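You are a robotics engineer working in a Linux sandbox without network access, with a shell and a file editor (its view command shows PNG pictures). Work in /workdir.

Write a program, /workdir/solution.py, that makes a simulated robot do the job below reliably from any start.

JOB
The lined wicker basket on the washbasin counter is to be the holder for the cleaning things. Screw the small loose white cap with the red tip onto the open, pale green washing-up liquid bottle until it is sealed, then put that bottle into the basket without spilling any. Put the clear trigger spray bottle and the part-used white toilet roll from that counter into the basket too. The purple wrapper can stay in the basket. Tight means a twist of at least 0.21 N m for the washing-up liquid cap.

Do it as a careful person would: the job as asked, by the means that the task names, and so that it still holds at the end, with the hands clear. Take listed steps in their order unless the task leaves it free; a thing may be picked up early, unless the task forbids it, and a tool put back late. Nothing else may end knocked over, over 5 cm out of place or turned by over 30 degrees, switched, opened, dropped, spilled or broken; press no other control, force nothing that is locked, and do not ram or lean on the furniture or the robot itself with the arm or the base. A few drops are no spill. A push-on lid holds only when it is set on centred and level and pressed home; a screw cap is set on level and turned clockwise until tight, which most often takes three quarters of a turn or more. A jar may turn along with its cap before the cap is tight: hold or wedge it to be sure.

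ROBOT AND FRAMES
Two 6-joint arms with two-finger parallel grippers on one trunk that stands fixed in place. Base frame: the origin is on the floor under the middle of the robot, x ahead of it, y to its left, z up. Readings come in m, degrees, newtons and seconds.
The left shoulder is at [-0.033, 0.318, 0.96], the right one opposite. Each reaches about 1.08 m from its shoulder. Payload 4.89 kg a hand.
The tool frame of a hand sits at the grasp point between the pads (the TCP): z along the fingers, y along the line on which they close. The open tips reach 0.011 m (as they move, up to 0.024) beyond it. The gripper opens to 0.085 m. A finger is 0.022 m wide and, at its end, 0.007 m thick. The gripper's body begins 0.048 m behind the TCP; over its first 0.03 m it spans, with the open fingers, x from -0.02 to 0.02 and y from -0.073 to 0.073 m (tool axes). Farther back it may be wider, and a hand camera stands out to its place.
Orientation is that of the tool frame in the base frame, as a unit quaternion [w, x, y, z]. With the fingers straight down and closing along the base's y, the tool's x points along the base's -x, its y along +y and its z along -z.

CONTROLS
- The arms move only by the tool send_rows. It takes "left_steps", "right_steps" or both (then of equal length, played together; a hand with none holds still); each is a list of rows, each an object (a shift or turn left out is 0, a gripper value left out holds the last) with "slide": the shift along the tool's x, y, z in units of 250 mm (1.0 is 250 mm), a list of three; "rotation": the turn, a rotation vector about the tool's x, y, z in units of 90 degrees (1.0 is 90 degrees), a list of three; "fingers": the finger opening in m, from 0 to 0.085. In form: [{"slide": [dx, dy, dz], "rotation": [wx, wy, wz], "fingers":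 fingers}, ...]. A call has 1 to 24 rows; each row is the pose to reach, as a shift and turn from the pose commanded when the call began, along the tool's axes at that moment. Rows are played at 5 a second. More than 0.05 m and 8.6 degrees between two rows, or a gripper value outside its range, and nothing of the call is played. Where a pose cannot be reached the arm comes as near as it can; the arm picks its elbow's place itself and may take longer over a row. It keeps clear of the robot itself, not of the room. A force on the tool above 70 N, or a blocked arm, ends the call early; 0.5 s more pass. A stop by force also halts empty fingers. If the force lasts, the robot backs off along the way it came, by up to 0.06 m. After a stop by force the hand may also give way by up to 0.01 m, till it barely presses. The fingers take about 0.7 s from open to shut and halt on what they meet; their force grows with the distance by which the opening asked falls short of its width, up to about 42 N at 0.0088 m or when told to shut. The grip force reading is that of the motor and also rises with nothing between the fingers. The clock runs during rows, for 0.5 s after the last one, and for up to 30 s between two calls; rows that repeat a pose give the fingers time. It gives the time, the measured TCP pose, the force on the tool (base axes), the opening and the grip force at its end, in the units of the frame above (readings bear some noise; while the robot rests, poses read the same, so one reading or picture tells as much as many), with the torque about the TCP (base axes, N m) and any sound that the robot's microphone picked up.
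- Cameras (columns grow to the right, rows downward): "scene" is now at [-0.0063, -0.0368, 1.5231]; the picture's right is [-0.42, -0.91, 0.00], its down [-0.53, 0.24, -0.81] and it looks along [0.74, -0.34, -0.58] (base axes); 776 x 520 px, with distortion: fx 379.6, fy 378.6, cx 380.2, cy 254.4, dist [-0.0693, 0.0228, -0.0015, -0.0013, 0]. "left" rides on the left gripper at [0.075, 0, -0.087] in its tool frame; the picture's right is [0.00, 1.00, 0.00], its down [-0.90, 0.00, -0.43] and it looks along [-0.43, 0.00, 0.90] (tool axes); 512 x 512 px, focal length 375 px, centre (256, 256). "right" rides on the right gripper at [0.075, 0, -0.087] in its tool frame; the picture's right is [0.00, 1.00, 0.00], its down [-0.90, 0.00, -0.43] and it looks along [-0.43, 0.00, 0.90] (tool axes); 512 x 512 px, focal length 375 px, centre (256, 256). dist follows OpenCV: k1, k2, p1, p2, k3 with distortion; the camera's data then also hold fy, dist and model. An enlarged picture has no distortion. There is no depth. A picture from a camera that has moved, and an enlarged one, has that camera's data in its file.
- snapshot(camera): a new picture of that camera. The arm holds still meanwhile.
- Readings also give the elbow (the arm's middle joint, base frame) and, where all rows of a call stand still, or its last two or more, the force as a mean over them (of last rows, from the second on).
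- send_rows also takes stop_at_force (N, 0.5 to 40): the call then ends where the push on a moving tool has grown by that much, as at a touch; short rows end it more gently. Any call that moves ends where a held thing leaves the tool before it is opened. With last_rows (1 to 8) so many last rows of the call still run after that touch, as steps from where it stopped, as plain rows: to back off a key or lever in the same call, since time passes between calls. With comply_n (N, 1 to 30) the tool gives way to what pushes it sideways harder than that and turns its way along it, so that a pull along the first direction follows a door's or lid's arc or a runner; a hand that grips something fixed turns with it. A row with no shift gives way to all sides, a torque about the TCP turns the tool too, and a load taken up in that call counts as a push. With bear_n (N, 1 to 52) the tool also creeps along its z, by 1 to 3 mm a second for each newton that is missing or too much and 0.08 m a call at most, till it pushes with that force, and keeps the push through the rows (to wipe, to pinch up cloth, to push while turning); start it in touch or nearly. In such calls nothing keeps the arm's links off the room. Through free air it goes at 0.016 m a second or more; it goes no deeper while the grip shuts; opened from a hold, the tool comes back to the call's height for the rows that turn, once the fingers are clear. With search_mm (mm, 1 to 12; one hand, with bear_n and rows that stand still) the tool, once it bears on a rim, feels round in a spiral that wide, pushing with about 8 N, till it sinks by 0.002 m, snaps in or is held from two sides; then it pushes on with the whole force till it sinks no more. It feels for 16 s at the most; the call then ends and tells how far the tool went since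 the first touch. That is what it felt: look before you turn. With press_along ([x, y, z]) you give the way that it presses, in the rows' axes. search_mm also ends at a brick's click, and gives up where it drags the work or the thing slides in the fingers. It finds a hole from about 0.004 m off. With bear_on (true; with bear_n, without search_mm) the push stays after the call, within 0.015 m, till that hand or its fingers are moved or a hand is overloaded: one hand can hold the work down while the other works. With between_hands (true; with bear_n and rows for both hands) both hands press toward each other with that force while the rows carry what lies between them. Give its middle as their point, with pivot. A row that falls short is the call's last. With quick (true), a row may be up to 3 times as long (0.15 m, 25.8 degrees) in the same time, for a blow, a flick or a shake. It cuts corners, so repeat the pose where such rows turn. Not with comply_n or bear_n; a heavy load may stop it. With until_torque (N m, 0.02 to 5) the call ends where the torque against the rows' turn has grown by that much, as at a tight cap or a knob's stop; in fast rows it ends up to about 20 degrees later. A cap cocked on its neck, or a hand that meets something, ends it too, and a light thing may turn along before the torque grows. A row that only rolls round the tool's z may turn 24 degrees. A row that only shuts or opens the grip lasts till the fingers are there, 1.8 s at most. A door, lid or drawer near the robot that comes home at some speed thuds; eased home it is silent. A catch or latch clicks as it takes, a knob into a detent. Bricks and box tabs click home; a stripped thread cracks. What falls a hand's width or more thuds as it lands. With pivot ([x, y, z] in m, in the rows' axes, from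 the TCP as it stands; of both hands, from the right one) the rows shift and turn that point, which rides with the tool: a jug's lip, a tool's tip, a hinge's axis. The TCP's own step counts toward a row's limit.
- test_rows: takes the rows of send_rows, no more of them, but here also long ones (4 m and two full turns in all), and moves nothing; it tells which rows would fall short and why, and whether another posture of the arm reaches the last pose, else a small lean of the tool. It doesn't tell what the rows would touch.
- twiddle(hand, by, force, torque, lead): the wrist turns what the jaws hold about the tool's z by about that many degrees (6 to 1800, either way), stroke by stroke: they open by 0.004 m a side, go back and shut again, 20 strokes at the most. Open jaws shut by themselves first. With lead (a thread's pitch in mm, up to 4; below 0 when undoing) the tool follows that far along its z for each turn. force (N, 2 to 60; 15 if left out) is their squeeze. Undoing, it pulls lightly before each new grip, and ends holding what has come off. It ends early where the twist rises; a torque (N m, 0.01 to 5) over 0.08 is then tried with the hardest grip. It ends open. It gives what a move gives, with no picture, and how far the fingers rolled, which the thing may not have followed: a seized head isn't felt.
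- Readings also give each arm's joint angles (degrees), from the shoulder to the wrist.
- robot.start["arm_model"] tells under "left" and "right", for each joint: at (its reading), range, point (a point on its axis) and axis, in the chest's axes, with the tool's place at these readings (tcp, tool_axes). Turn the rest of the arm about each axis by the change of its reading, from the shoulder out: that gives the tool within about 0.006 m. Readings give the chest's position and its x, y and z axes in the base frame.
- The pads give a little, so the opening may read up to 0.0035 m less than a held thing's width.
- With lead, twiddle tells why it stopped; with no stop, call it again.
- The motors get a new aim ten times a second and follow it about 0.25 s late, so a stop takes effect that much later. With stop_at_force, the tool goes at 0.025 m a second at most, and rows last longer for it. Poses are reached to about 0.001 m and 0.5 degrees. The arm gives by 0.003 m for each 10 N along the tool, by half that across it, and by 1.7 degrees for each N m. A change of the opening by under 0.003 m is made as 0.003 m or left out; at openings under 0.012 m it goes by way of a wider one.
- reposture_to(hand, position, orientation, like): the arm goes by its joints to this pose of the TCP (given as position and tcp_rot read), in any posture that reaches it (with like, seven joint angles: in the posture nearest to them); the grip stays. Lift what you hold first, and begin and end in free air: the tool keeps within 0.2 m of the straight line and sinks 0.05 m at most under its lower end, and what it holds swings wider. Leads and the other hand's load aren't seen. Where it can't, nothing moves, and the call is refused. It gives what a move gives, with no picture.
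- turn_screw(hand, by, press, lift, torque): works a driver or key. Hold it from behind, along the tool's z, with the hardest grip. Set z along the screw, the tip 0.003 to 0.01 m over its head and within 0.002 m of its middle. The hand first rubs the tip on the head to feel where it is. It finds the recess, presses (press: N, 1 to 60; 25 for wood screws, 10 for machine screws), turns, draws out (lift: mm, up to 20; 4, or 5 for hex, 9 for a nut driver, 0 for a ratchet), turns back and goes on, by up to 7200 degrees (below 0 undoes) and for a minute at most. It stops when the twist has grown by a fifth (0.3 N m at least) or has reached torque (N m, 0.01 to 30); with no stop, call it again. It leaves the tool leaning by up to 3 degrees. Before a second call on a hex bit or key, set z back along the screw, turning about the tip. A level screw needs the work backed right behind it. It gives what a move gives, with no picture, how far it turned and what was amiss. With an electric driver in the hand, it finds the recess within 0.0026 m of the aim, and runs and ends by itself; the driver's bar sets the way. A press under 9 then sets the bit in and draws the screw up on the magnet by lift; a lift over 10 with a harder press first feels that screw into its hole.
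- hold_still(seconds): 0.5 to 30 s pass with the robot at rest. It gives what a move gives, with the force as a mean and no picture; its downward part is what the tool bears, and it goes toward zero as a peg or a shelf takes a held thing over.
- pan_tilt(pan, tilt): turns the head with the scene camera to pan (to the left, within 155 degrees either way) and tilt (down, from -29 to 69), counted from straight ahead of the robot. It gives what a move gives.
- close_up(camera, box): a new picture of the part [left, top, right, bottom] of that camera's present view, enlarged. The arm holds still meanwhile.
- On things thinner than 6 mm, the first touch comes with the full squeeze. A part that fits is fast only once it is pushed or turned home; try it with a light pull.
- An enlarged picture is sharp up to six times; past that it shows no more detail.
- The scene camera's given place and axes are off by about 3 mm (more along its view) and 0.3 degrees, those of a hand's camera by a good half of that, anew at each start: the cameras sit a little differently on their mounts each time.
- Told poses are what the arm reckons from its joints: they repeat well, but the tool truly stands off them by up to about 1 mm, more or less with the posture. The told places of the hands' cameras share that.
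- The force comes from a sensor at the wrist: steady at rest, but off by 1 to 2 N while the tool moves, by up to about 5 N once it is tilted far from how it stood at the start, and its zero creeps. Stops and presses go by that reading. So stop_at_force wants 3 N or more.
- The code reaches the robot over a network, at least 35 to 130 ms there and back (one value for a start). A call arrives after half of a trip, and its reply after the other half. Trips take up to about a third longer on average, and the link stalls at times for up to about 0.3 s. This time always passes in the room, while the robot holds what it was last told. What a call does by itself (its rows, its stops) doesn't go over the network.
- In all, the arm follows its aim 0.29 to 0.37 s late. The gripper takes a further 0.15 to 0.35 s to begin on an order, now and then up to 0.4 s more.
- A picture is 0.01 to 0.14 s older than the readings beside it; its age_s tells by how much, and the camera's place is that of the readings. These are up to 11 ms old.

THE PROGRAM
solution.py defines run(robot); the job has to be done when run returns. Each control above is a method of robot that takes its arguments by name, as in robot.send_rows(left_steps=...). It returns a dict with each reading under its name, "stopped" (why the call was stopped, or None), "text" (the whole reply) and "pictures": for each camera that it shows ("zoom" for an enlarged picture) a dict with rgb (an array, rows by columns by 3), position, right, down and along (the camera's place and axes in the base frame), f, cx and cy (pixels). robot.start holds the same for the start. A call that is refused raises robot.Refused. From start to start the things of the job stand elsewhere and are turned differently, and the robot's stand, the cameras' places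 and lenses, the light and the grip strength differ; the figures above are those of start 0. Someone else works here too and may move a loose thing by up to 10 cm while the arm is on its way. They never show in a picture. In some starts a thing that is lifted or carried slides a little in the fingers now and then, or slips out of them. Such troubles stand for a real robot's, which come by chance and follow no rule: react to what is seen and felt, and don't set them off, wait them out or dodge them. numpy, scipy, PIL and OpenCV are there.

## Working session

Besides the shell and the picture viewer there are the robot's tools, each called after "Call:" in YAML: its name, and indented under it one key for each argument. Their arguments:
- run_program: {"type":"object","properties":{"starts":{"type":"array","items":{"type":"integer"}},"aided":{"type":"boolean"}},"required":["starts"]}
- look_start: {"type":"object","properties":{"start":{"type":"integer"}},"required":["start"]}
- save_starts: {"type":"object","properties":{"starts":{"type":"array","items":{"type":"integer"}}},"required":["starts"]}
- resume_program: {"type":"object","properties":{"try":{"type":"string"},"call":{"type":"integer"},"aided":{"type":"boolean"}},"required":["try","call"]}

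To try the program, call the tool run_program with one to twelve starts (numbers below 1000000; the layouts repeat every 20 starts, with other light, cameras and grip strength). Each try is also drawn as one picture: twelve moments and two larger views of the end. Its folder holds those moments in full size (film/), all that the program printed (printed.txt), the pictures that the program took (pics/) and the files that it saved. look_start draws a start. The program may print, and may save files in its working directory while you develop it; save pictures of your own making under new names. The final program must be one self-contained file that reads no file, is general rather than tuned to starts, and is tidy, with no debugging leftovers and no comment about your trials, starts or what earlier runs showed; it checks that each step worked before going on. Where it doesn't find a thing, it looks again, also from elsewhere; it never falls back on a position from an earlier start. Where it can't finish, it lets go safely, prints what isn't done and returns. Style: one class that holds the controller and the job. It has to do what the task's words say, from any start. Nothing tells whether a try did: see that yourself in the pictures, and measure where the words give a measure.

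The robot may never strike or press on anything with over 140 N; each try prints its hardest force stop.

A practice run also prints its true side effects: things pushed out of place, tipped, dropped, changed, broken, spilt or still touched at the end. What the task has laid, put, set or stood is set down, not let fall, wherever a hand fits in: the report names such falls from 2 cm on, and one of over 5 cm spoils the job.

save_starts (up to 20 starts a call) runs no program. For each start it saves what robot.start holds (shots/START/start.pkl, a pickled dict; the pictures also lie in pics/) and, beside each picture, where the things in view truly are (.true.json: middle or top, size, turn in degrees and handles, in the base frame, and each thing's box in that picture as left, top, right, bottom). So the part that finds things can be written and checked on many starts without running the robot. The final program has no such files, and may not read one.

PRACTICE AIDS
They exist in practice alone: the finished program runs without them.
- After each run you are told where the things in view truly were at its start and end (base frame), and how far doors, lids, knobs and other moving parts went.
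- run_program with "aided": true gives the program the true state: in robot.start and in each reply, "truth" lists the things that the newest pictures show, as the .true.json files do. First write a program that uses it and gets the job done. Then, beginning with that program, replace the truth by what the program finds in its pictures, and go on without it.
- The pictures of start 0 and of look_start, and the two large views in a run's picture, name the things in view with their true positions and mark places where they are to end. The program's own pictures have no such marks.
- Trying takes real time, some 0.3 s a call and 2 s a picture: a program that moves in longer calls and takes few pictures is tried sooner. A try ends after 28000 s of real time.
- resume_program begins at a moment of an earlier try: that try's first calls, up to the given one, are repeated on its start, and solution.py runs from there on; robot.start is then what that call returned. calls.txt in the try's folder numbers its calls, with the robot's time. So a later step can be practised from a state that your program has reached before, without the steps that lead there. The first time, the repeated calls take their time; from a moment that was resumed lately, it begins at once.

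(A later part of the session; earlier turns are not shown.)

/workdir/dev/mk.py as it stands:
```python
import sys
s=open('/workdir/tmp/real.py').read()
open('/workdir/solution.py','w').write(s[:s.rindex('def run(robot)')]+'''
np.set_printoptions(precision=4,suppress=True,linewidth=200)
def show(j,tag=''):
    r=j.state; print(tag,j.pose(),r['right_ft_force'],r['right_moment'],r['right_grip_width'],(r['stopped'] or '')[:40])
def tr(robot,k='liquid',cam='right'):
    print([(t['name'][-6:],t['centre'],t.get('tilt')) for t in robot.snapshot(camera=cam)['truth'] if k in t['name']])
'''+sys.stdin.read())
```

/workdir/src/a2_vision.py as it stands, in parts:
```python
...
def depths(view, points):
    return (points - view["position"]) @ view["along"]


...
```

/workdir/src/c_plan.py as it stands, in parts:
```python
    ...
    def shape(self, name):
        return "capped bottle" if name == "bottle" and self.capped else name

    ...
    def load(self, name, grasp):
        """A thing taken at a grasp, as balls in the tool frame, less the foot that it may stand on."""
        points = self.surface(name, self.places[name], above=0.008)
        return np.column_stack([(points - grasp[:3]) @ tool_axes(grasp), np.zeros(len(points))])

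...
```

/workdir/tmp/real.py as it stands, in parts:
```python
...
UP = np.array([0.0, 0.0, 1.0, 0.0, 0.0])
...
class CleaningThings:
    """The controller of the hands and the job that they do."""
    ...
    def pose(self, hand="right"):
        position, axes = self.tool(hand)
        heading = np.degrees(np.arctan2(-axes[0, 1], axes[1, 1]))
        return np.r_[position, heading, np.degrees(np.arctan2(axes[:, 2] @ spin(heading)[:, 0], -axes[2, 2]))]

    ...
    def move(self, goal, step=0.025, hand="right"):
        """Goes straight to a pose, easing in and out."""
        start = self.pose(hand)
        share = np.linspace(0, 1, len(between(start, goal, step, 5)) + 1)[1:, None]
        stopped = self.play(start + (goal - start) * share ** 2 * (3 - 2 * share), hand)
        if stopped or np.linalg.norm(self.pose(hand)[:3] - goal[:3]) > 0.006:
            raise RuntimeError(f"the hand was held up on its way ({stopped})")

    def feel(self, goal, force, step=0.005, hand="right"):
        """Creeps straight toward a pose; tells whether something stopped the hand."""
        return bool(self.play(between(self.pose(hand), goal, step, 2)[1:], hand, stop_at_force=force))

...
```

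Call:
run_program:
  starts: [7112,7133,7154,7175,7196,7217,7238,7259,7281,7306,7329,7351]

```text
start 7112: the program ran to its end; ended at 459 s after 224 calls; force stops 0; side effects: none; picture: runs/040_start7112/film.png
truly, at the start (base frame, m): washing-up liquid bottle middle [0.817, -0.377, 0.944], turned -130.0 degrees; lined wicker basket middle [0.707, -0.226, 0.948], turned -180.0 degrees; glass cleaner spray middle [0.758, -0.443, 0.978], turned -166.0 degrees; part-used toilet roll middle [0.622, -0.387, 0.896], turned -55.0 degrees; red spray trigger middle [0.796, -0.433, 1.068], turned to -0.0 degrees (shut 0.0, open 22.0); dark teal towel middle [0.494, 0.343, 1.288], its own corners [[0.611, 0.316, 0.894], [0.387, 0.372, 0.885], [0.361, 0.341, 1.284], [0.593, 0.292, 1.274]], 7% lying open; heater cord middle [0.304, -0.848, 1.34]; washing-up liquid cap middle [0.62, -0.48, 0.867], turned -180.0 degrees
truly, at the end (base frame, m): washing-up liquid bottle middle [0.756, -0.181, 0.956], turned -11.0 degrees; lined wicker basket middle [0.707, -0.226, 0.948], turned 180.0 degrees; glass cleaner spray middle [0.75, -0.257, 0.99], turned 179.0 degrees; part-used toilet roll middle [0.648, -0.206, 0.909], turned -52.0 degrees; red spray trigger middle [0.791, -0.257, 1.08], turned to -0.0 degrees (shut 0.0, open 22.0); hot tap knob middle [0.826, -0.733, 1.096], turned to 0.0 degrees (shut 0.0, open 90.0); washing-up liquid cap middle [0.757, -0.178, 1.059], turned -154.0 degrees; dark teal towel middle [0.494, 0.343, 1.288], its own corners [[0.611, 0.316, 0.894], [0.387, 0.372, 0.885], [0.361, 0.341, 1.284], [0.593, 0.292, 1.274]], 7% lying open; hand soap pump middle [0.804, -0.828, 1.039], slid to -0.0 (shut 0.0, open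 0.012); purple toilet roll pack middle [0.71, -0.237, 0.867]; hand soap bottle middle [0.808, -0.835, 0.963], turned -149.0 degrees
truly, parts that move: red spray trigger turns from 0 (shut) to 22 (open) degrees: -0 at the start, -0 to -0 on the way, -0 at the end; blue tap lever turns from 0 (shut) to 90 (open) degrees: 0 at the start, 0 to 0 on the way, 0 at the end; hot tap knob turns from 0 (shut) to 90 (open) degrees: 0 at the start, 0 to 0 on the way, 0 at the end; hand soap pump slides from 0 (shut) to 12 (open) mm: -0 at the start, -0 to -0 on the way, -0 at the end
Trouble: the roll is no longer where it was
Done.

start 7133: the program ran to its end; ended at 389 s after 192 calls; force stops 0; side effects: none; picture: runs/040_start7133/film.png
truly, at the start (base frame, m): washing-up liquid bottle middle [0.816, -0.377, 0.944], turned -130.0 degrees; lined wicker basket middle [0.707, -0.226, 0.948], turned 180.0 degrees; glass cleaner spray middle [0.758, -0.443, 0.978], turned -166.0 degrees; part-used toilet roll middle [0.617, -0.401, 0.896], turned 136.0 degrees; dark teal towel middle [0.494, 0.342, 1.288], its own corners [[0.611, 0.316, 0.894], [0.387, 0.371, 0.885], [0.362, 0.341, 1.284], [0.593, 0.292, 1.274]], 7% lying open
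truly, at the end (base frame, m): washing-up liquid bottle middle [0.753, -0.183, 0.956], turned -14.0 degrees; lined wicker basket middle [0.707, -0.226, 0.948], turned 180.0 degrees; glass cleaner spray middle [0.754, -0.262, 0.99], turned 179.0 degrees; part-used toilet roll middle [0.649, -0.196, 0.908], turned 142.0 degrees; red spray trigger middle [0.794, -0.262, 1.08], turned to -0.0 degrees (shut 0.0, open 22.0); hot tap knob middle [0.826, -0.733, 1.096], turned to 0.0 degrees (shut 0.0, open 90.0); washing-up liquid cap middle [0.754, -0.18, 1.059], turned 96.0 degrees; dark teal towel middle [0.494, 0.342, 1.288], its own corners [[0.611, 0.316, 0.894], [0.387, 0.371, 0.885], [0.362, 0.341, 1.284], [0.593, 0.292, 1.274]], 7% lying open; purple toilet roll pack middle [0.712, -0.234, 0.868]; hand soap bottle middle [0.808, -0.836, 0.963], turned -149.0 degrees
truly, parts that move: red spray trigger turns from 0 (shut) to 22 (open) degrees: -0 at the start, -0 to -0 on the way, -0 at the end; blue tap lever turns from 0 (shut) to 90 (open) degrees: 0 at the start, 0 to 0 on the way, 0 at the end; hot tap knob turns from 0 (shut) to 90 (open) degrees: 0 at the start, 0 to 0 on the way, 0 at the end
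Done.

start 7154: the program ran to its end; ended at 456 s after 241 calls; force stops 0; side effects: none; picture: runs/040_start7154/film.png
truly, at the start (base frame, m): washing-up liquid bottle middle [0.864, -0.325, 0.944], turned -85.0 degrees; lined wicker basket middle [0.707, -0.226, 0.948], turned 180.0 degrees; glass cleaner spray middle [0.734, -0.402, 0.978], turned -65.0 degrees; part-used toilet roll middle [0.615, -0.385, 0.896], turned -116.0 degrees; heater cord middle [0.304, -0.848, 1.34]; dark teal towel middle [0.494, 0.342, 1.288], its own corners [[0.612, 0.316, 0.894], [0.388, 0.371, 0.885], [0.362, 0.341, 1.284], [0.593, 0.292, 1.274]], 7% lying open; red spray trigger middle [0.718, -0.366, 1.068], turned to -0.0 degrees (shut 0.0, open 22.0)
truly, at the end (base frame, m): washing-up liquid bottle middle [0.757, -0.187, 0.956], turned 8.0 degrees; lined wicker basket middle [0.707, -0.226, 0.948], turned 180.0 degrees; glass cleaner spray middle [0.744, -0.261, 0.99], turned 8.0 degrees; part-used toilet roll middle [0.656, -0.202, 0.909], turned -121.0 degrees; red spray trigger middle [0.706, -0.266, 1.08], turned to -0.0 degrees (shut 0.0, open 22.0); hot tap knob middle [0.826, -0.733, 1.096], turned to 0.0 degrees (shut 0.0, open 90.0); washing-up liquid cap middle [0.758, -0.185, 1.059], turned 111.0 degrees; dark teal towel middle [0.494, 0.342, 1.288], its own corners [[0.612, 0.316, 0.894], [0.388, 0.371, 0.885], [0.362, 0.341, 1.284], [0.593, 0.292, 1.274]], 7% lying open; hand soap pump middle [0.803, -0.828, 1.039], slid to -0.0 (shut 0.0, open 0.012); purple toilet roll pack middle [0.708, -0.235, 0.869]
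truly, parts that move: red spray trigger turns from 0 (shut) to 22 (open) degrees: -0 at the start, -0 to -0 on the way, -0 at the end; blue tap lever turns from 0 (shut) to 90 (open) degrees: 0 at the start, 0 to 0 on the way, 0 at the end; hot tap knob turns from 0 (shut) to 90 (open) degrees: 0 at the start, 0 to 0 on the way, 0 at the end; hand soap pump slides from 0 (shut) to 12 (open) mm: -0 at the start, -0 to -0 on the way, -0 at the end
Done.

start 7175: the program ran to its end; ended at 481 s after 227 calls; force stops 0; side effects: none; picture: runs/040_start7175/film.png
truly, at the start (base frame, m): washing-up liquid bottle middle [0.816, -0.377, 0.944], turned -130.0 degrees; lined wicker basket middle [0.701, -0.202, 0.948], turned 8.0 degrees; glass cleaner spray middle [0.758, -0.443, 0.978], turned -166.0 degrees; part-used toilet roll middle [0.648, -0.411, 0.896], turned 180.0 degrees; dark teal towel middle [0.494, 0.342, 1.288], its own corners [[0.611, 0.316, 0.894], [0.386, 0.372, 0.886], [0.362, 0.341, 1.283], [0.593, 0.292, 1.274]], 7% lying open
truly, at the end (base frame, m): washing-up liquid bottle middle [0.744, -0.157, 0.955], turned -3.0 degrees; lined wicker basket middle [0.701, -0.202, 0.948], turned 8.0 degrees; glass cleaner spray middle [0.748, -0.234, 0.99], turned -173.0 degrees; part-used toilet roll middle [0.647, -0.18, 0.909], turned -173.0 degrees; hot tap knob middle [0.826, -0.733, 1.096], turned to 0.0 degrees (shut 0.0, open 90.0); dark teal towel middle [0.494, 0.342, 1.288], its own corners [[0.611, 0.316, 0.894], [0.386, 0.372, 0.886], [0.362, 0.341, 1.283], [0.593, 0.292, 1.274]], 7% lying open; washing-up liquid cap middle [0.744, -0.157, 1.058], turned 123.0 degrees; hand soap pump middle [0.803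, -0.828, 1.039], slid to -0.0 (shut 0.0, open 0.012)
truly, parts that move: red spray trigger turns from 0 (shut) to 22 (open) degrees: -0 at the start, -0 to -0 on the way, -0 at the end; blue tap lever turns from 0 (shut) to 90 (open) degrees: 0 at the start, 0 to 0 on the way, 0 at the end; hot tap knob turns from 0 (shut) to 90 (open) degrees: 0 at the start, 0 to 0 on the way, 0 at the end; hand soap pump slides from 0 (shut) to 12 (open) mm: -0 at the start, -0 to -0 on the way, -0 at the end
Trouble: the cap has slid down in the fingers
Done.

start 7196: the program ran to its end; ended at 421 s after 201 calls; force stops 0; side effects: none; picture: runs/040_start7196/film.png
truly, at the start (base frame, m): washing-up liquid bottle middle [0.817, -0.377, 0.944], turned -130.0 degrees; lined wicker basket middle [0.701, -0.205, 0.948], turned -170.0 degrees; glass cleaner spray middle [0.758, -0.443, 0.978], turned -166.0 degrees; part-used toilet roll middle [0.626, -0.383, 0.896], turned -117.0 degrees; dark teal towel middle [0.494, 0.343, 1.288], its own corners [[0.611, 0.316, 0.894], [0.387, 0.372, 0.885], [0.361, 0.341, 1.284], [0.593, 0.292, 1.274]], 7% lying open; heater cord middle [0.304, -0.848, 1.34]
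truly, at the end (base frame, m): washing-up liquid bottle middle [0.736, -0.159, 0.956], turned 0.0 degrees; lined wicker basket middle [0.701, -0.205, 0.948], turned -170.0 degrees; glass cleaner spray middle [0.756, -0.234, 0.99], turned -170.0 degrees; part-used toilet roll middle [0.642, -0.203, 0.908], turned -109.0 degrees; washing-up liquid cap middle [0.737, -0.157, 1.059], turned -155.0 degrees; dark teal towel middle [0.494, 0.343, 1.288], its own corners [[0.611, 0.316, 0.894], [0.387, 0.372, 0.885], [0.361, 0.341, 1.284], [0.593, 0.292, 1.274]], 7% lying open; purple toilet roll pack middle [0.709, -0.212, 0.867]
truly, parts that move: red spray trigger turns from 0 (shut) to 22 (open) degrees: -0 at the start, -0 to -0 on the way, -0 at the end; blue tap lever turns from 0 (shut) to 90 (open) degrees: 0 at the start, 0 to 0 on the way, 0 at the end; hot tap knob turns from 0 (shut) to 90 (open) degrees: 0 at the start, 0 to 0 on the way, 0 at the end; hand soap pump slides from 0 (shut) to 12 (open) mm: -0 at the start, -0 to -0 on the way, -0 at the end
Done.

start 7217: the program ran to its end; ended at 472 s after 247 calls; force stops 0; side effects: none; picture: runs/040_start7217/film.png
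truly, at the start (base frame, m): washing-up liquid bottle middle [0.817, -0.377, 0.944], turned -130.0 degrees; lined wicker basket middle [0.711, -0.2, 0.948], turned -89.0 degrees; glass cleaner spray middle [0.758, -0.443, 0.978], turned -166.0 degrees; part-used toilet roll middle [0.623, -0.399, 0.896], turned -16.0 degrees; dark teal towel middle [0.494, 0.343, 1.288], its own corners [[0.611, 0.316, 0.894], [0.387, 0.372, 0.885], [0.361, 0.341, 1.284], [0.593, 0.292, 1.274]], 7% lying open; heater cord middle [0.304, -0.848, 1.34]
truly, at the end (base frame, m): washing-up liquid bottle middle [0.751, -0.243, 0.955], turned -88.0 degrees; lined wicker basket middle [0.711, -0.2, 0.948], turned -89.0 degrees; glass cleaner spray middle [0.674, -0.229, 0.99], turned -81.0 degrees; part-used toilet roll middle [0.743, -0.152, 0.909], turned -34.0 degrees; hot tap knob middle [0.826, -0.733, 1.096], turned to 0.0 degrees (shut 0.0, open 90.0); washing-up liquid cap middle [0.751, -0.243, 1.058], turned -50.0 degrees; red spray trigger middle [0.666, -0.19, 1.079], turned to -0.0 degrees (shut 0.0, open 22.0); dark teal towel middle [0.494, 0.343, 1.288], its own corners [[0.611, 0.316, 0.894], [0.387, 0.372, 0.885], [0.361, 0.341, 1.284], [0.593, 0.292, 1.274]], 7% lying open; hand soap pump middle [0.804, -0.828, 1.039], slid to -0.0 (shut 0.0, open 0.012); purple toilet roll pack middle [0.724, -0.213, 0.874]
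truly, parts that move: red spray trigger turns from 0 (shut) to 22 (open) degrees: -0 at the start, -0 to -0 on the way, -0 at the end; blue tap lever turns from 0 (shut) to 90 (open) degrees: 0 at the start, 0 to 0 on the way, 0 at the end; hot tap knob turns from 0 (shut) to 90 (open) degrees: 0 at the start, 0 to 0 on the way, 0 at the end; hand soap pump slides from 0 (shut) to 12 (open) mm: -0 at the start, -0 to -0 on the way, -0 at the end
Trouble: the spray is no longer where it was
Done.

start 7238: the program ran to its end; ended at 420 s after 197 calls; force stops 0; side effects: none; picture: runs/040_start7238/film.png
truly, at the start (base frame, m): washing-up liquid bottle middle [0.817, -0.377, 0.944], turned -130.0 degrees; lined wicker basket middle [0.707, -0.226, 0.948], turned -180.0 degrees; glass cleaner spray middle [0.758, -0.443, 0.978], turned -166.0 degrees; part-used toilet roll middle [0.636, -0.404, 0.896], turned 137.0 degrees; dark teal towel middle [0.494, 0.343, 1.288], its own corners [[0.611, 0.316, 0.894], [0.387, 0.372, 0.885], [0.361, 0.341, 1.284], [0.593, 0.292, 1.274]], 7% lying open; heater cord middle [0.304, -0.848, 1.34]
truly, at the end (base frame, m): washing-up liquid bottle middle [0.751, -0.187, 0.956], turned -10.0 degrees; lined wicker basket middle [0.707, -0.226, 0.948], turned 180.0 degrees; glass cleaner spray middle [0.753, -0.263, 0.99], turned -180.0 degrees; part-used toilet roll middle [0.653, -0.211, 0.909], turned 132.0 degrees; red spray trigger middle [0.793, -0.262, 1.08], turned to -0.0 degrees (shut 0.0, open 22.0); hot tap knob middle [0.826, -0.733, 1.096], turned to 0.0 degrees (shut 0.0, open 90.0); washing-up liquid cap middle [0.752, -0.184, 1.059], turned -152.0 degrees; dark teal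 towel middle [0.494, 0.343, 1.288], its own corners [[0.611, 0.316, 0.894], [0.387, 0.372, 0.885], [0.361, 0.341, 1.284], [0.593, 0.292, 1.274]], 7% lying open; hand soap pump middle [0.804, -0.828, 1.039], slid to -0.0 (shut 0.0, open 0.012); purple toilet roll pack middle [0.71, -0.238, 0.866]
truly, parts that move: red spray trigger turns from 0 (shut) to 22 (open) degrees: -0 at the start, -0 to -0 on the way, -0 at the end; blue tap lever turns from 0 (shut) to 90 (open) degrees: 0 at the start, 0 to 0 on the way, 0 at the end; hot tap knob turns from 0 (shut) to 90 (open) degrees: 0 at the start, 0 to 0 on the way, 0 at the end; hand soap pump slides from 0 (shut) to 12 (open) mm: -0 at the start, -0 to -0 on the way, -0 at the end
Done.

start 7259: the program ran to its end; ended at 629 s after 260 calls; force stops 0; side effects: none; picture: runs/040_start7259/film.png
truly, at the start (base frame, m): washing-up liquid bottle middle [0.863, -0.377, 0.944], turned 55.0 degrees; lined wicker basket middle [0.707, -0.226, 0.948], turned 180.0 degrees; glass cleaner spray middle [0.757, -0.478, 0.978], turned 172.0 degrees; part-used toilet roll middle [0.615, -0.406, 0.896], turned 39.0 degrees; dark teal towel middle [0.494, 0.342, 1.288], its own corners [[0.611, 0.316, 0.894], [0.387, 0.371, 0.885], [0.362, 0.341, 1.284], [0.593, 0.292, 1.274]], 7% lying open
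truly, at the end (base frame, m): washing-up liquid bottle middle [0.708, -0.345, 0.871], turned 89.0 degrees; lined wicker basket middle [0.706, -0.224, 0.948], turned 180.0 degrees; glass cleaner spray middle [0.757, -0.478, 0.978], turned 172.0 degrees; part-used toilet roll middle [0.615, -0.406, 0.896], turned 39.0 degrees; purple toilet roll pack middle [0.705, -0.236, 0.919]; dark teal towel middle [0.494, 0.342, 1.288], its own corners [[0.611, 0.316, 0.894], [0.387, 0.371, 0.885], [0.362, 0.341, 1.284], [0.593, 0.292, 1.274]], 7% lying open; washing-up liquid cap middle [0.605, -0.341, 0.865], turned -95.0 degrees
truly, parts that move: red spray trigger turns from 0 (shut) to 22 (open) degrees: -0 at the start, -0 to -0 on the way, -0 at the end; hot tap knob turns from 0 (shut) to 90 (open) degrees: 0 at the start, 0 to 0 on the way, 0 at the end; hand soap pump slides from 0 (shut) to 12 (open) mm: -0 at the start, -0 to -0 on the way, -0 at the end; blue tap lever turns from 0 (shut) to 90 (open) degrees: 0 at the start, 0 to 0 on the way, 0 at the end
Trouble: the hand was held up on its way (stopped in row 10 (right hand): the held thing left the tool; the commanded pose is now the measured one)
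Trouble: the bottle cannot be seen
Trouble: the bottle cannot be seen
Trouble: the bottle cannot be seen
Trouble: the bottle cannot be seen
Trouble: the bottle cannot be seen
Trouble: the bottle cannot be seen
Trouble: the bottle cannot be seen
Trouble: the bottle cannot be seen
Not done: the cap is not screwed tight; the bottle is not in the basket; the spray is not in the basket; the roll is not in the basket

start 7281: the program ran to its end; ended at 847 s after 372 calls; force stops 1, the hardest at 70 N; side effects: none; picture: runs/040_start7281/film.png
truly, at the start (base frame, m): washing-up liquid bottle middle [0.87, -0.422, 0.944], turned -88.0 degrees; lined wicker basket middle [0.707, -0.226, 0.948], turned -180.0 degrees; glass cleaner spray middle [0.775, -0.445, 0.978], turned -105.0 degrees; part-used toilet roll middle [0.665, -0.4, 0.896], turned 137.0 degrees; dark teal towel middle [0.494, 0.343, 1.288], its own corners [[0.61, 0.317, 0.894], [0.386, 0.372, 0.886], [0.362, 0.341, 1.283], [0.593, 0.292, 1.274]], 7% lying open; heater cord middle [0.304, -0.848, 1.34]
truly, at the end (base frame, m): washing-up liquid bottle middle [0.759, -0.185, 0.956], turned -11.0 degrees; lined wicker basket middle [0.707, -0.226, 0.948], turned -180.0 degrees; glass cleaner spray middle [0.751, -0.259, 0.99], turned 180.0 degrees; part-used toilet roll middle [0.781, -0.437, 0.881], turned 88.0 degrees; washing-up liquid cap middle [0.76, -0.183, 1.059], turned -29.0 degrees; dark teal towel middle [0.494, 0.343, 1.288], its own corners [[0.61, 0.317, 0.894], [0.386, 0.372, 0.886], [0.362, 0.341, 1.283], [0.593, 0.292, 1.274]], 7% lying open; purple toilet roll pack middle [0.711, -0.236, 0.877]; ribbed orange beaker middle [0.786, -0.225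, 1.632], turned -107.0 degrees; tapered orange beaker middle [0.827, -0.337, 1.628], turned -121.0 degrees
truly, parts that move: red spray trigger turns from 0 (shut) to 22 (open) degrees: -0 at the start, -0 to -0 on the way, -0 at the end; blue tap lever turns from 0 (shut) to 90 (open) degrees: 0 at the start, 0 to 0 on the way, 0 at the end; hot tap knob turns from 0 (shut) to 90 (open) degrees: 0 at the start, 0 to 0 on the way, 0 at the end
Trouble: the fingers met something on their way onto the cap
Trouble: the hand was held up on its way (stopped in row 5 (right hand): the held thing left the tool; the commanded pose is now the measured one)
Trouble: the roll cannot be seen
Trouble: the roll cannot be seen
Trouble: the roll cannot be seen
Trouble: the roll cannot be seen
Trouble: the roll cannot be seen
Trouble: the roll cannot be seen
Trouble: the roll cannot be seen
Not done: the roll is not in the basket

start 7306: the program ran to its end; ended at 488 s after 238 calls; force stops 0; side effects: none; picture: runs/040_start7306/film.png
truly, at the start (base frame, m): washing-up liquid bottle middle [0.862, -0.453, 0.944], turned 92.0 degrees; lined wicker basket middle [0.722, -0.206, 0.948], turned -13.0 degrees; glass cleaner spray middle [0.758, -0.443, 0.978], turned -166.0 degrees; part-used toilet roll middle [0.624, -0.398, 0.896], turned 116.0 degrees; dark teal towel middle [0.494, 0.342, 1.288], its own corners [[0.611, 0.316, 0.894], [0.387, 0.371, 0.885], [0.361, 0.341, 1.284], [0.593, 0.293, 1.274]], 7% lying open
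truly, at the end (base frame, m): washing-up liquid bottle middle [0.775, -0.179, 0.955], turned 161.0 degrees; lined wicker basket middle [0.722, -0.206, 0.948], turned -13.0 degrees; glass cleaner spray middle [0.76, -0.253, 0.99], turned 166.0 degrees; part-used toilet roll middle [0.674, -0.178, 0.909], turned 77.0 degrees; red spray trigger middle [0.798, -0.265, 1.08], turned to -0.0 degrees (shut 0.0, open 22.0); hot tap knob middle [0.826, -0.733, 1.096], turned to 0.0 degrees (shut 0.0, open 90.0); dark teal towel middle [0.494, 0.342, 1.288], its own corners [[0.611, 0.316, 0.894], [0.387, 0.371, 0.885], [0.361, 0.341, 1.284], [0.593, 0.293, 1.274]], 7% lying open; washing-up liquid cap middle [0.775, -0.179, 1.058], turned -10.0 degrees; hand soap pump middle [0.804, -0.828, 1.039], slid to -0.0 (shut 0.0, open 0.012); purple toilet roll pack middle [0.741, -0.197, 0.882]
truly, parts that move: red spray trigger turns from 0 (shut) to 22 (open) degrees: -0 at the start, -0 to -0 on the way, -0 at the end; blue tap lever turns from 0 (shut) to 90 (open) degrees: 0 at the start, 0 to 0 on the way, 0 at the end; hot tap knob turns from 0 (shut) to 90 (open) degrees: 0 at the start, 0 to 0 on the way, 0 at the end; hand soap pump slides from 0 (shut) to 12 (open) mm: -0 at the start, -0 to -0 on the way, -0 at the end
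Done.

start 7329: the program ran to its end; ended at 524 s after 267 calls; force stops 0; side effects: none; picture: runs/040_start7329/film.png
truly, at the start (base frame, m): washing-up liquid bottle middle [0.866, -0.428, 0.944], turned -163.0 degrees; lined wicker basket middle [0.707, -0.226, 0.948], turned 180.0 degrees; glass cleaner spray middle [0.758, -0.443, 0.978], turned -166.0 degrees; part-used toilet roll middle [0.613, -0.401, 0.896], turned 27.0 degrees; dark teal towel middle [0.494, 0.342, 1.288], its own corners [[0.611, 0.316, 0.894], [0.387, 0.372, 0.885], [0.362, 0.341, 1.284], [0.593, 0.292, 1.274]], 7% lying open; heater cord middle [0.304, -0.848, 1.34]
truly, at the end (base frame, m): washing-up liquid bottle middle [0.755, -0.189, 0.956], turned -171.0 degrees; lined wicker basket middle [0.707, -0.226, 0.948], turned 180.0 degrees; glass cleaner spray middle [0.757, -0.261, 0.99], turned -180.0 degrees; part-used toilet roll middle [0.655, -0.208, 0.908], turned 18.0 degrees; red spray trigger middle [0.797, -0.262, 1.08], turned to -0.0 degrees (shut 0.0, open 22.0); hot tap knob middle [0.826, -0.733, 1.096], turned to 0.0 degrees (shut 0.0, open 90.0); washing-up liquid cap middle [0.756, -0.187, 1.059], turned -82.0 degrees; dark teal towel middle [0.494, 0.342, 1.288], its own corners [[0.611, 0.316, 0.894], [0.387, 0.372, 0.885], [0.362, 0.341, 1.284], [0.593, 0.292, 1.274]], 7% lying open; hand soap pump middle [0.803, -0.828, 1.039], slid to -0.0 (shut 0.0, open 0.012); purple toilet roll pack middle [0.708, -0.234, 0.867]
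truly, parts that move: red spray trigger turns from 0 (shut) to 22 (open) degrees: -0 at the start, -0 to -0 on the way, -0 at the end; blue tap lever turns from 0 (shut) to 90 (open) degrees: 0 at the start, 0 to 0 on the way, 0 at the end; hot tap knob turns from 0 (shut) to 90 (open) degrees: 0 at the start, 0 to 0 on the way, 0 at the end; hand soap pump slides from 0 (shut) to 12 (open) mm: -0 at the start, -0 to -0 on the way, -0 at the end
Done.

start 7351: the program ran to its end; ended at 462 s after 231 calls; force stops 0; side effects: none; picture: runs/040_start7351/film.png
truly, at the start (base frame, m): washing-up liquid bottle middle [0.839, -0.349, 0.944], turned -89.0 degrees; lined wicker basket middle [0.729, -0.202, 0.948], turned -179.0 degrees; glass cleaner spray middle [0.818, -0.473, 0.978], turned -163.0 degrees; part-used toilet roll middle [0.697, -0.465, 0.896], turned 68.0 degrees; dark teal towel middle [0.494, 0.342, 1.288], its own corners [[0.611, 0.316, 0.894], [0.387, 0.371, 0.885], [0.362, 0.341, 1.284], [0.593, 0.292, 1.274]], 7% lying open
truly, at the end (base frame, m): washing-up liquid bottle middle [0.772, -0.168, 0.956], turned -177.0 degrees; lined wicker basket middle [0.729, -0.202, 0.948], turned -179.0 degrees; glass cleaner spray middle [0.772, -0.236, 0.99], turned -179.0 degrees; part-used toilet roll middle [0.669, -0.18, 0.908], turned 102.0 degrees; washing-up liquid cap middle [0.772, -0.168, 1.059], turned -90.0 degrees; dark teal towel middle [0.494, 0.342, 1.288], its own corners [[0.611, 0.316, 0.894], [0.387, 0.371, 0.885], [0.362, 0.341, 1.284], [0.593, 0.292, 1.274]], 7% lying open; purple toilet roll pack middle [0.733, -0.213, 0.867]
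truly, parts that move: red spray trigger turns from 0 (shut) to 22 (open) degrees: -0 at the start, -0 to -0 on the way, -0 at the end; blue tap lever turns from 0 (shut) to 90 (open) degrees: 0 at the start, 0 to 0 on the way, 0 at the end; hot tap knob turns from 0 (shut) to 90 (open) degrees: 0 at the start, 0 to 0 on the way, 0 at the end
Done.
```

```bash
cd /workdir && for r in 040_start7259 040_start7281; do echo $r; ls runs/$r/film runs/$r/pics | tr '\n' ' ' | cut -c1-2500; echo; done; head -c 600 runs/040_start7259/calls.txt; grep -v "send_rows$\|snapshot$\|hold_still$" runs/040_start7259/calls.txt runs/040_start7281/calls.txt | head -20
```

```text
040_start7259
runs/040_start7259/film: 00_0s.png 01_31s.png 02_56s.png 03_86s.png 04_112s.png 05_143s.png 06_170s.png 07_228s.png 08_306s.png 09_411s.png 10_517s.png 11_629s.png  runs/040_start7259/pics: 000_left.json 000_left.png 000_right.json 000_right.png 000_scene.json 000_scene.png 004_right.json 004_right.png 006_right.json 006_right.png 009_right.json 009_right.png 011_right.json 011_right.png 013_right.json 013_right.png 016_right.json 016_right.png 020_right.json 020_right.png 036_right.json 036_right.png 038_right.json 038_right.png 041_right.json 041_right.png 043_right.json 043_right.png 045_right.json 045_right.png 048_right.json 048_right.png 052_right.json 052_right.png 057_right.json 057_right.png 059_right.json 059_right.png 062_right.json 062_right.png 064_right.json 064_right.png 114_right.json 114_right.png 116_right.json 116_right.png 119_right.json 119_right.png 121_right.json 121_right.png 123_right.json 123_right.png 125_right.json 125_right.png 129_right.json 129_right.png 133_right.json 133_right.png 135_right.json 135_right.png 145_right.json 145_right.png 147_right.json 147_right.png 149_right.json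 149_right.png 151_right.json 151_right.png 153_right.json 153_right.png 156_right.json 156_right.png 159_right.json 159_right.png 161_right.json 161_right.png 163_right.json 163_right.png 166_right.json 166_right.png 168_right.json 168_right.png 170_right.json 170_right.png 172_right.json 172_right.png 174_right.json 174_right.png 176_right.json 176_right.png 179_right.json 179_right.png 181_right.json 181_right.png 183_right.json 183_right.png 186_right.json 186_right.png 188_right.json 188_right.png 190_right.json 190_right.png 192_right.json 192_right.png 194_right.json 194_right.png 196_right.json 196_right.png 199_right.json 199_right.png 201_right.json 201_right.png 203_right.json 203_right.png 206_right.json 206_right.png 208_right.json 208_right.png 210_right.json 210_right.png 212_right.json 212_right.png 214_right.json 214_right.png 216_right.json 216_right.png 219_right.json 219_right.png 221_right.json 221_right.png 223_right.json 223_right.png 226_right.json 226_right.png 228_right.json 228_right.png 230_right.json 230_right.png 232_right.json 232_right.png 234_right.json 234_right.png 236_right.json 236_right.png 239_right.json 239_right.png 241_right.json 241_right.png 243_right.json 243_right.png 246_right.json 246_right.png 248_right.json 248_right.png 250_right.json 250_right.png 252_right.json 252_right.png 254_right.json 254_ri

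040_start7281
runs/040_start7281/film: 00_0s.png 01_49s.png 02_74s.png 03_111s.png 04_146s.png 05_192s.png 06_239s.png 07_303s.png 08_382s.png 09_513s.png 10_660s.png 11_847s.png  runs/040_start7281/pics: 000_left.json 000_left.png 000_right.json 000_right.png 000_scene.json 000_scene.png 004_right.json 004_right.png 006_right.json 006_right.png 009_right.json 009_right.png 011_right.json 011_right.png 013_right.json 013_right.png 016_right.json 016_right.png 020_right.json 020_right.png 036_right.json 036_right.png 038_right.json 038_right.png 041_right.json 041_right.png 043_right.json 043_right.png 045_right.json 045_right.png 048_right.json 048_right.png 052_right.json 052_right.png 068_right.json 068_right.png 071_right.json 071_right.png 073_right.json 073_right.png 075_right.json 075_right.png 078_right.json 078_right.png 080_right.json 080_right.png 084_right.json 084_right.png 091_right.json 091_right.png 093_right.json 093_right.png 095_right.json 095_right.png 097_right.json 097_right.png 100_right.json 100_right.png 102_right.json 102_right.png 107_right.json 107_right.png 111_right.json 111_right.png 114_right.json 114_right.png 116_right.json 116_right.png 118_right.json 118_right.png 164_right.json 164_right.png 166_right.json 166_right.png 168_right.json 168_right.png 171_right.json 171_right.png 173_right.json 173_right.png 175_right.json 175_right.png 180_right.json 180_right.png 184_right.json 184_right.png 186_right.json 186_right.png 188_right.json 188_right.png 223_right.json 223_right.png 225_right.json 225_right.png 227_right.json 227_right.png 229_right.json 229_right.png 231_right.json 231_right.png 233_right.json 233_right.png 237_right.json 237_right.png 241_right.json 241_right.png 243_right.json 243_right.png 245_right.json 245_right.png 255_right.json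 255_right.png 257_right.json 257_right.png 259_right.json 259_right.png 261_right.json 261_right.png 264_right.json 264_right.png 266_right.json 266_right.png 269_right.json 269_right.png 274_right.json 274_right.png 276_right.json 276_right.png 278_right.json 278_right.png 285_right.json 285_right.png 287_right.json 287_right.png 289_right.json 289_right.png 292_right.json 292_right.png 294_right.json 294_right.png 296_right.json 296_right.png 298_right.json 298_right.png 300_right.json 300_right.png 302_right.json 302_right.png 305_right.json 305_right.png 307_right.json 307_right.png 309_right.json 309_right.png 311_right.json 311_right.png 313_right.json 313_right.png 315_right.json 315_r

1 2.7 s send_rows
2 5.5 s send_rows
3 5.6 s snapshot
4 8.5 s send_rows
5 8.6 s snapshot
6 11.2 s send_rows
7 11.3 s snapshot
8 13.4 s send_rows
9 13.5 s snapshot
10 15.7 s send_rows
11 15.8 s snapshot
12 18.2 s send_rows
13 18.4 s snapshot
14 30.8 s send_rows
15 34.2 s send_rows
16 34.3 s snapshot
17 35.6 s send_rows
18 38.2 s send_rows
19 39.5 s send_rows
20 40.9 s send_rows
21 42.9 s send_rows
22 45.0 s send_rows
23 46.6 s send_rows
24 49.2 s send_rows
25 50.8 s send_rows
26 52.3 s send_rows
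27 56.1 s send_rows
28 56.2 s snapshot
29 59.0 s send_rows
30 59.1 s snapshot
31 61.8 s send_rows
32 
```

View /workdir/runs/040_start7259/film.png

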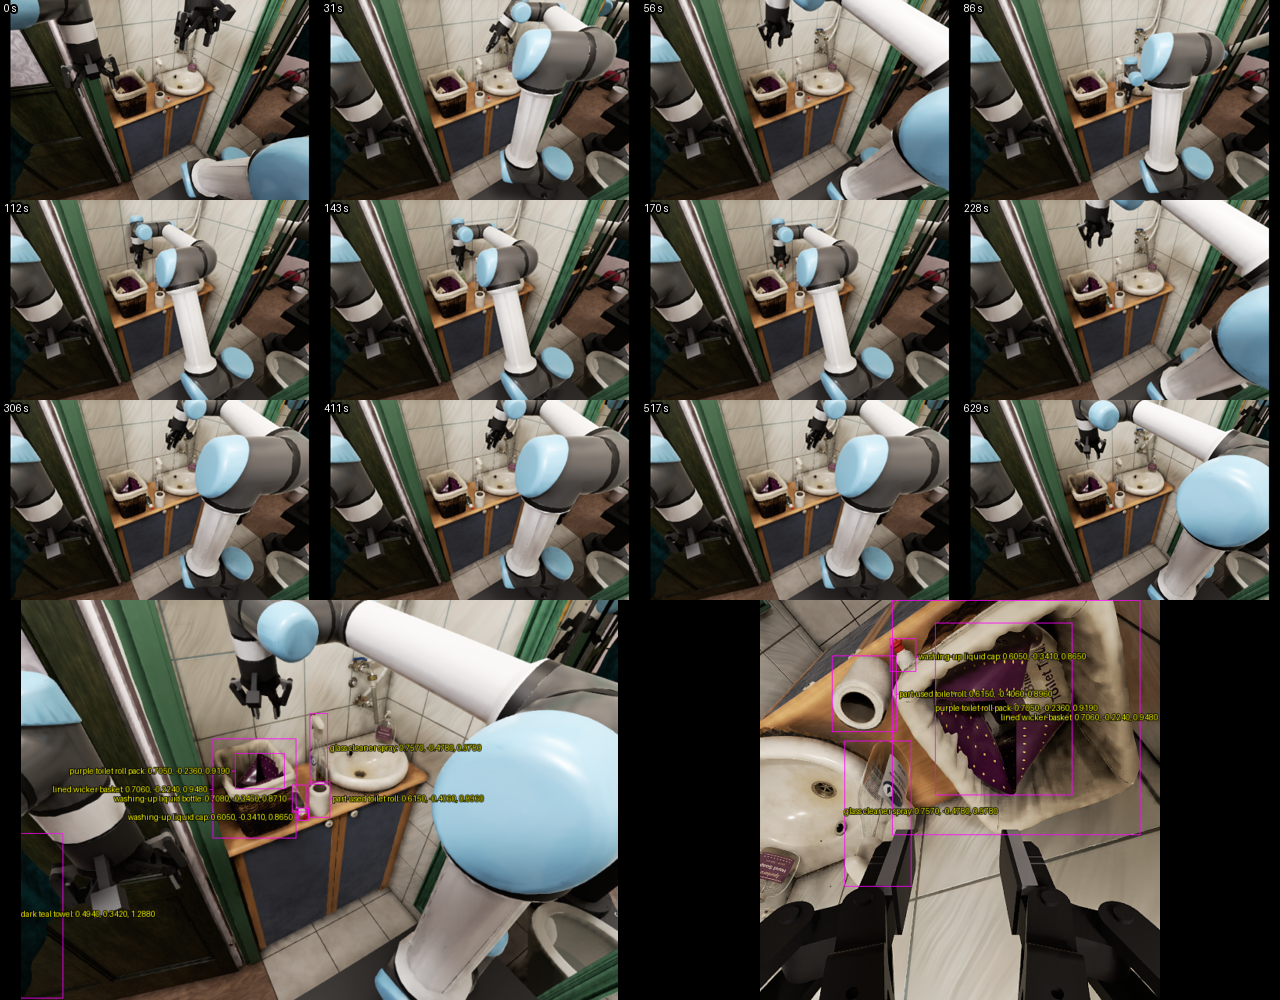

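View /workdir/runs/040_start7281/film.png

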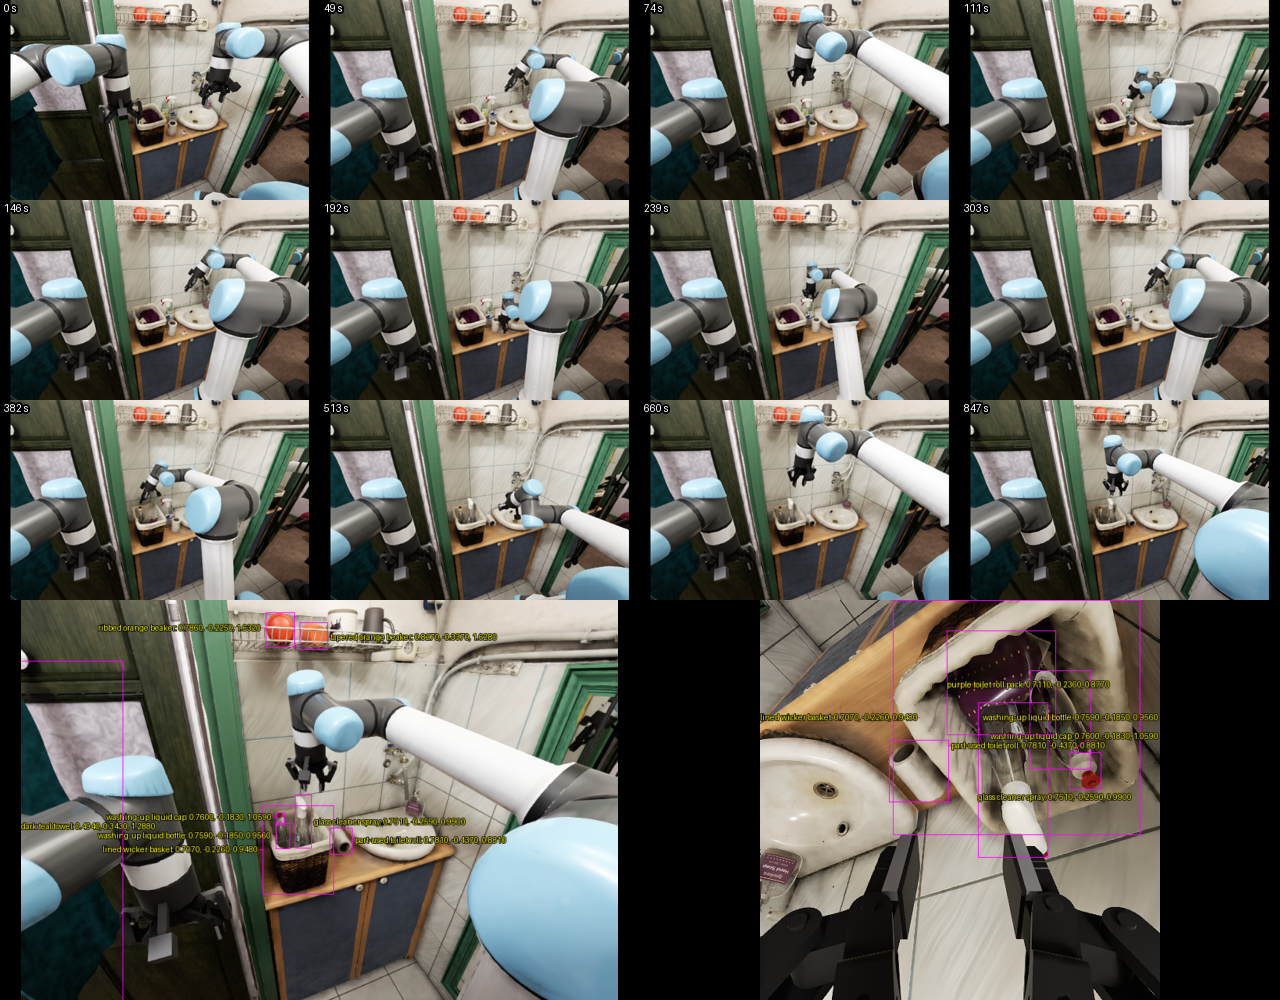

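```bash
cd /workdir && cat > tmp/strip.py <<'EOF'
import sys,json,cv2,numpy as np
rows=[]
for spec in sys.argv[2:]:
    r,ids=spec.split(':'); row=[]
    for i in ids.split(','):
        f='runs/%s/pics/%03d_right'%(r,int(i)); im=cv2.resize(cv2.imread(f+'.png'),(320,320)); j=json.load(open(f+'.json'))
        print(r,i,np.round(j['position'],3),np.round(j['along'],2)); cv2.putText(im,i,(5,20),0,.7,(0,255,0),2); row.append(im)
    rows.append(np.hstack(row))
w=max(r.shape[1] for r in rows); cv2.imwrite(sys.argv[1],np.vstack([np.pad(r,((0,0),(0,w-r.shape[1]),(0,0))) for r in rows]))
EOF
python tmp/strip.py tmp/s1.png 040_start7259:129,133,135,147 040_start7281:274,276,278,287 040_start7281:78,84,91,107; sed -n 74,104p runs/040_start7281/calls.txt | tr '\n' ';'; echo; sed -n 114,132p runs/040_start7259/calls.txt | tr '\n' ';'; echo;  sed -n 240,262p runs/040_start7281/calls.txt | tr '\n' ';'; cat runs/040_start7281/pics/084_right.json | head -c 900
```

```text
040_start7259 129 [ 0.709 -0.417  1.156] [ 0.67  0.25 -0.7 ]
040_start7259 133 [ 0.725 -0.411  1.109] [ 0.67  0.25 -0.7 ]
040_start7259 135 [ 0.725 -0.411  1.129] [ 0.67  0.25 -0.7 ]
040_start7259 147 [ 0.599 -0.401  1.36 ] [ 0.53  0.   -0.85]
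040_start7281 274 [ 0.608 -0.472  1.03 ] [ 0.51  0.   -0.86]
040_start7281 276 [ 0.607 -0.472  1.049] [ 0.51  0.01 -0.86]
040_start7281 278 [ 0.608 -0.472  1.254] [ 0.51  0.   -0.86]
040_start7281 287 [ 0.6   -0.399  1.361] [ 0.53  0.   -0.85]
040_start7281 78 [ 0.489 -0.56   1.171] [ 0.83  0.42 -0.38]
040_start7281 84 [ 0.633 -0.552  1.014] [-0.06  0.43 -0.9 ]
040_start7281 91 [ 0.43  -0.239  1.38 ] [ 0.74 -0.   -0.67]
040_start7281 107 [ 0.596 -0.549  1.012] [ 0.15  0.4  -0.9 ]
74 161.8 s send_rows;75 161.8 s snapshot;76 164.3 s send_rows;77 164.4 s snapshot;78 166.3 s send_rows;79 166.4 s snapshot;80 168.5 s send_rows;81 168.6 s snapshot;82 170.9 s send_rows;83 171.0 s snapshot;84 181.8 s send_rows;85 184.4 s send_rows;86 185.8 s send_rows;87 185.9 s snapshot;88 187.1 s send_rows;89 189.5 s send_rows;90 190.8 s send_rows;91 190.9 s snapshot;92 192.4 s send_rows;93 192.5 s snapshot;94 195.8 s send_rows;95 195.8 s snapshot;96 199.2 s send_rows;97 199.3 s snapshot;98 200.6 s send_rows;99 201.5 s send_rows;100 203.9 s send_rows;101 204.8 s send_rows;102 206.4 s hold_still;103 207.2 s send_rows;104 208.9 s send_rows;
114 220.2 s send_rows;115 221.8 s send_rows;116 225.3 s send_rows;117 227.7 s send_rows;118 227.8 s snapshot;119 230.6 s send_rows;120 230.7 s snapshot;121 233.4 s send_rows;122 233.5 s snapshot;123 235.5 s send_rows;124 235.6 s snapshot;125 237.9 s send_rows;126 238.0 s snapshot;127 240.4 s send_rows;128 240.6 s snapshot;129 254.6 s send_rows;130 254.7 s snapshot;131 257.0 s send_rows;132 257.1 s snapshot;
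240 493.8 s send_rows;241 493.8 s snapshot;242 496.3 s send_rows;243 497.4 s send_rows;244 499.9 s send_rows;245 501.4 s send_rows;246 502.8 s send_rows;247 505.7 s send_rows;248 505.8 s snapshot;249 508.6 s send_rows;250 508.6 s snapshot;251 511.1 s send_rows;252 511.2 s snapshot;253 513.1 s send_rows;254 513.2 s snapshot;255 515.4 s send_rows;256 515.4 s snapshot;257 517.8 s send_rows;258 517.9 s snapshot;259 533.0 s send_rows;260 533.1 s snapshot;261 535.4 s send_rows;262 535.4 s snapshot;{"position": [0.6331, -0.5523, 1.0137], "right": [-0.9844, -0.1753, -0.0125], "down": [-0.1634, 0.8864, 0.4333], "along": [-0.0649, 0.4286, -0.9012], "f": 374.7, "cx": 256.0, "cy": 256.0, "age_s": 0.047}
```

View /workdir/tmp/s1.png

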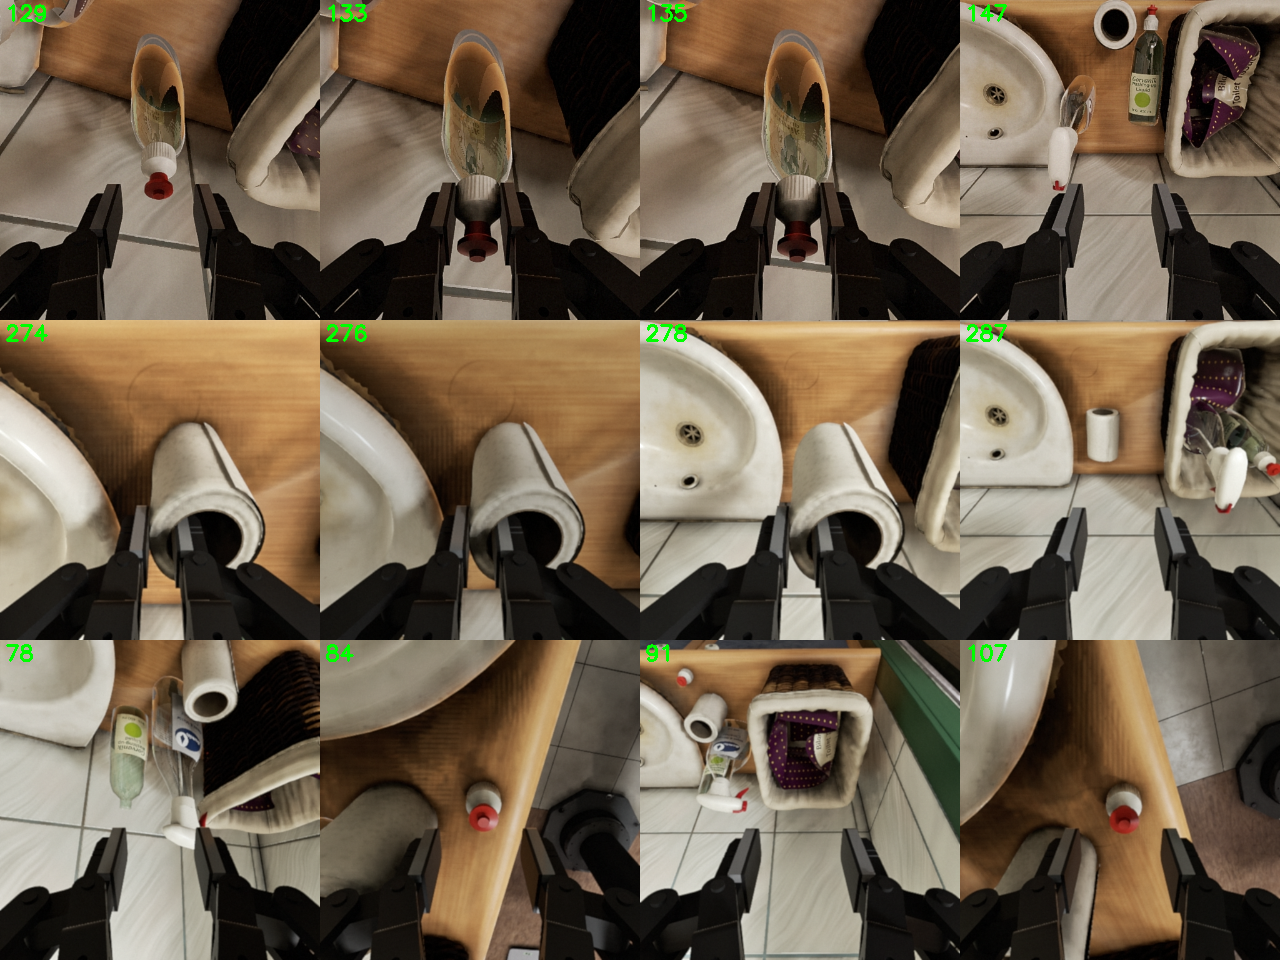

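```bash
cd /workdir && sed -n 58,73p runs/040_start7281/calls.txt | tr '\n' ';'; cp solution.py tmp/real.py; python dev/mk.py <<'EOF'
def run(robot):
    j=CleaningThings(robot)
    def T(tag):
        show(j,tag); tr(robot,'part-used','scene'); tr(robot,'part-used')
    T('start')
    a=j.pose(); g=np.array([.6207,-.4785,.9245,100,0]); 
    for p in np.linspace(np.r_[g[:2],1.2,g[3:]],g,8):
        try: j.move(p)
        except RuntimeError as e: print(e)
        T('p')
    print(j.feel(g-.05*UP,5)); T('f')
EOF
```

```text
58 128.9 s snapshot;59 130.8 s send_rows;60 130.9 s snapshot;61 133.0 s send_rows;62 133.1 s snapshot;63 135.6 s send_rows;64 135.7 s snapshot;65 146.3 s send_rows;66 149.4 s send_rows;67 149.4 s snapshot;68 150.6 s send_rows;69 151.3 s send_rows;70 152.3 s send_rows;71 153.9 s send_rows;72 158.9 s send_rows;73 159.0 s snapshot;
```

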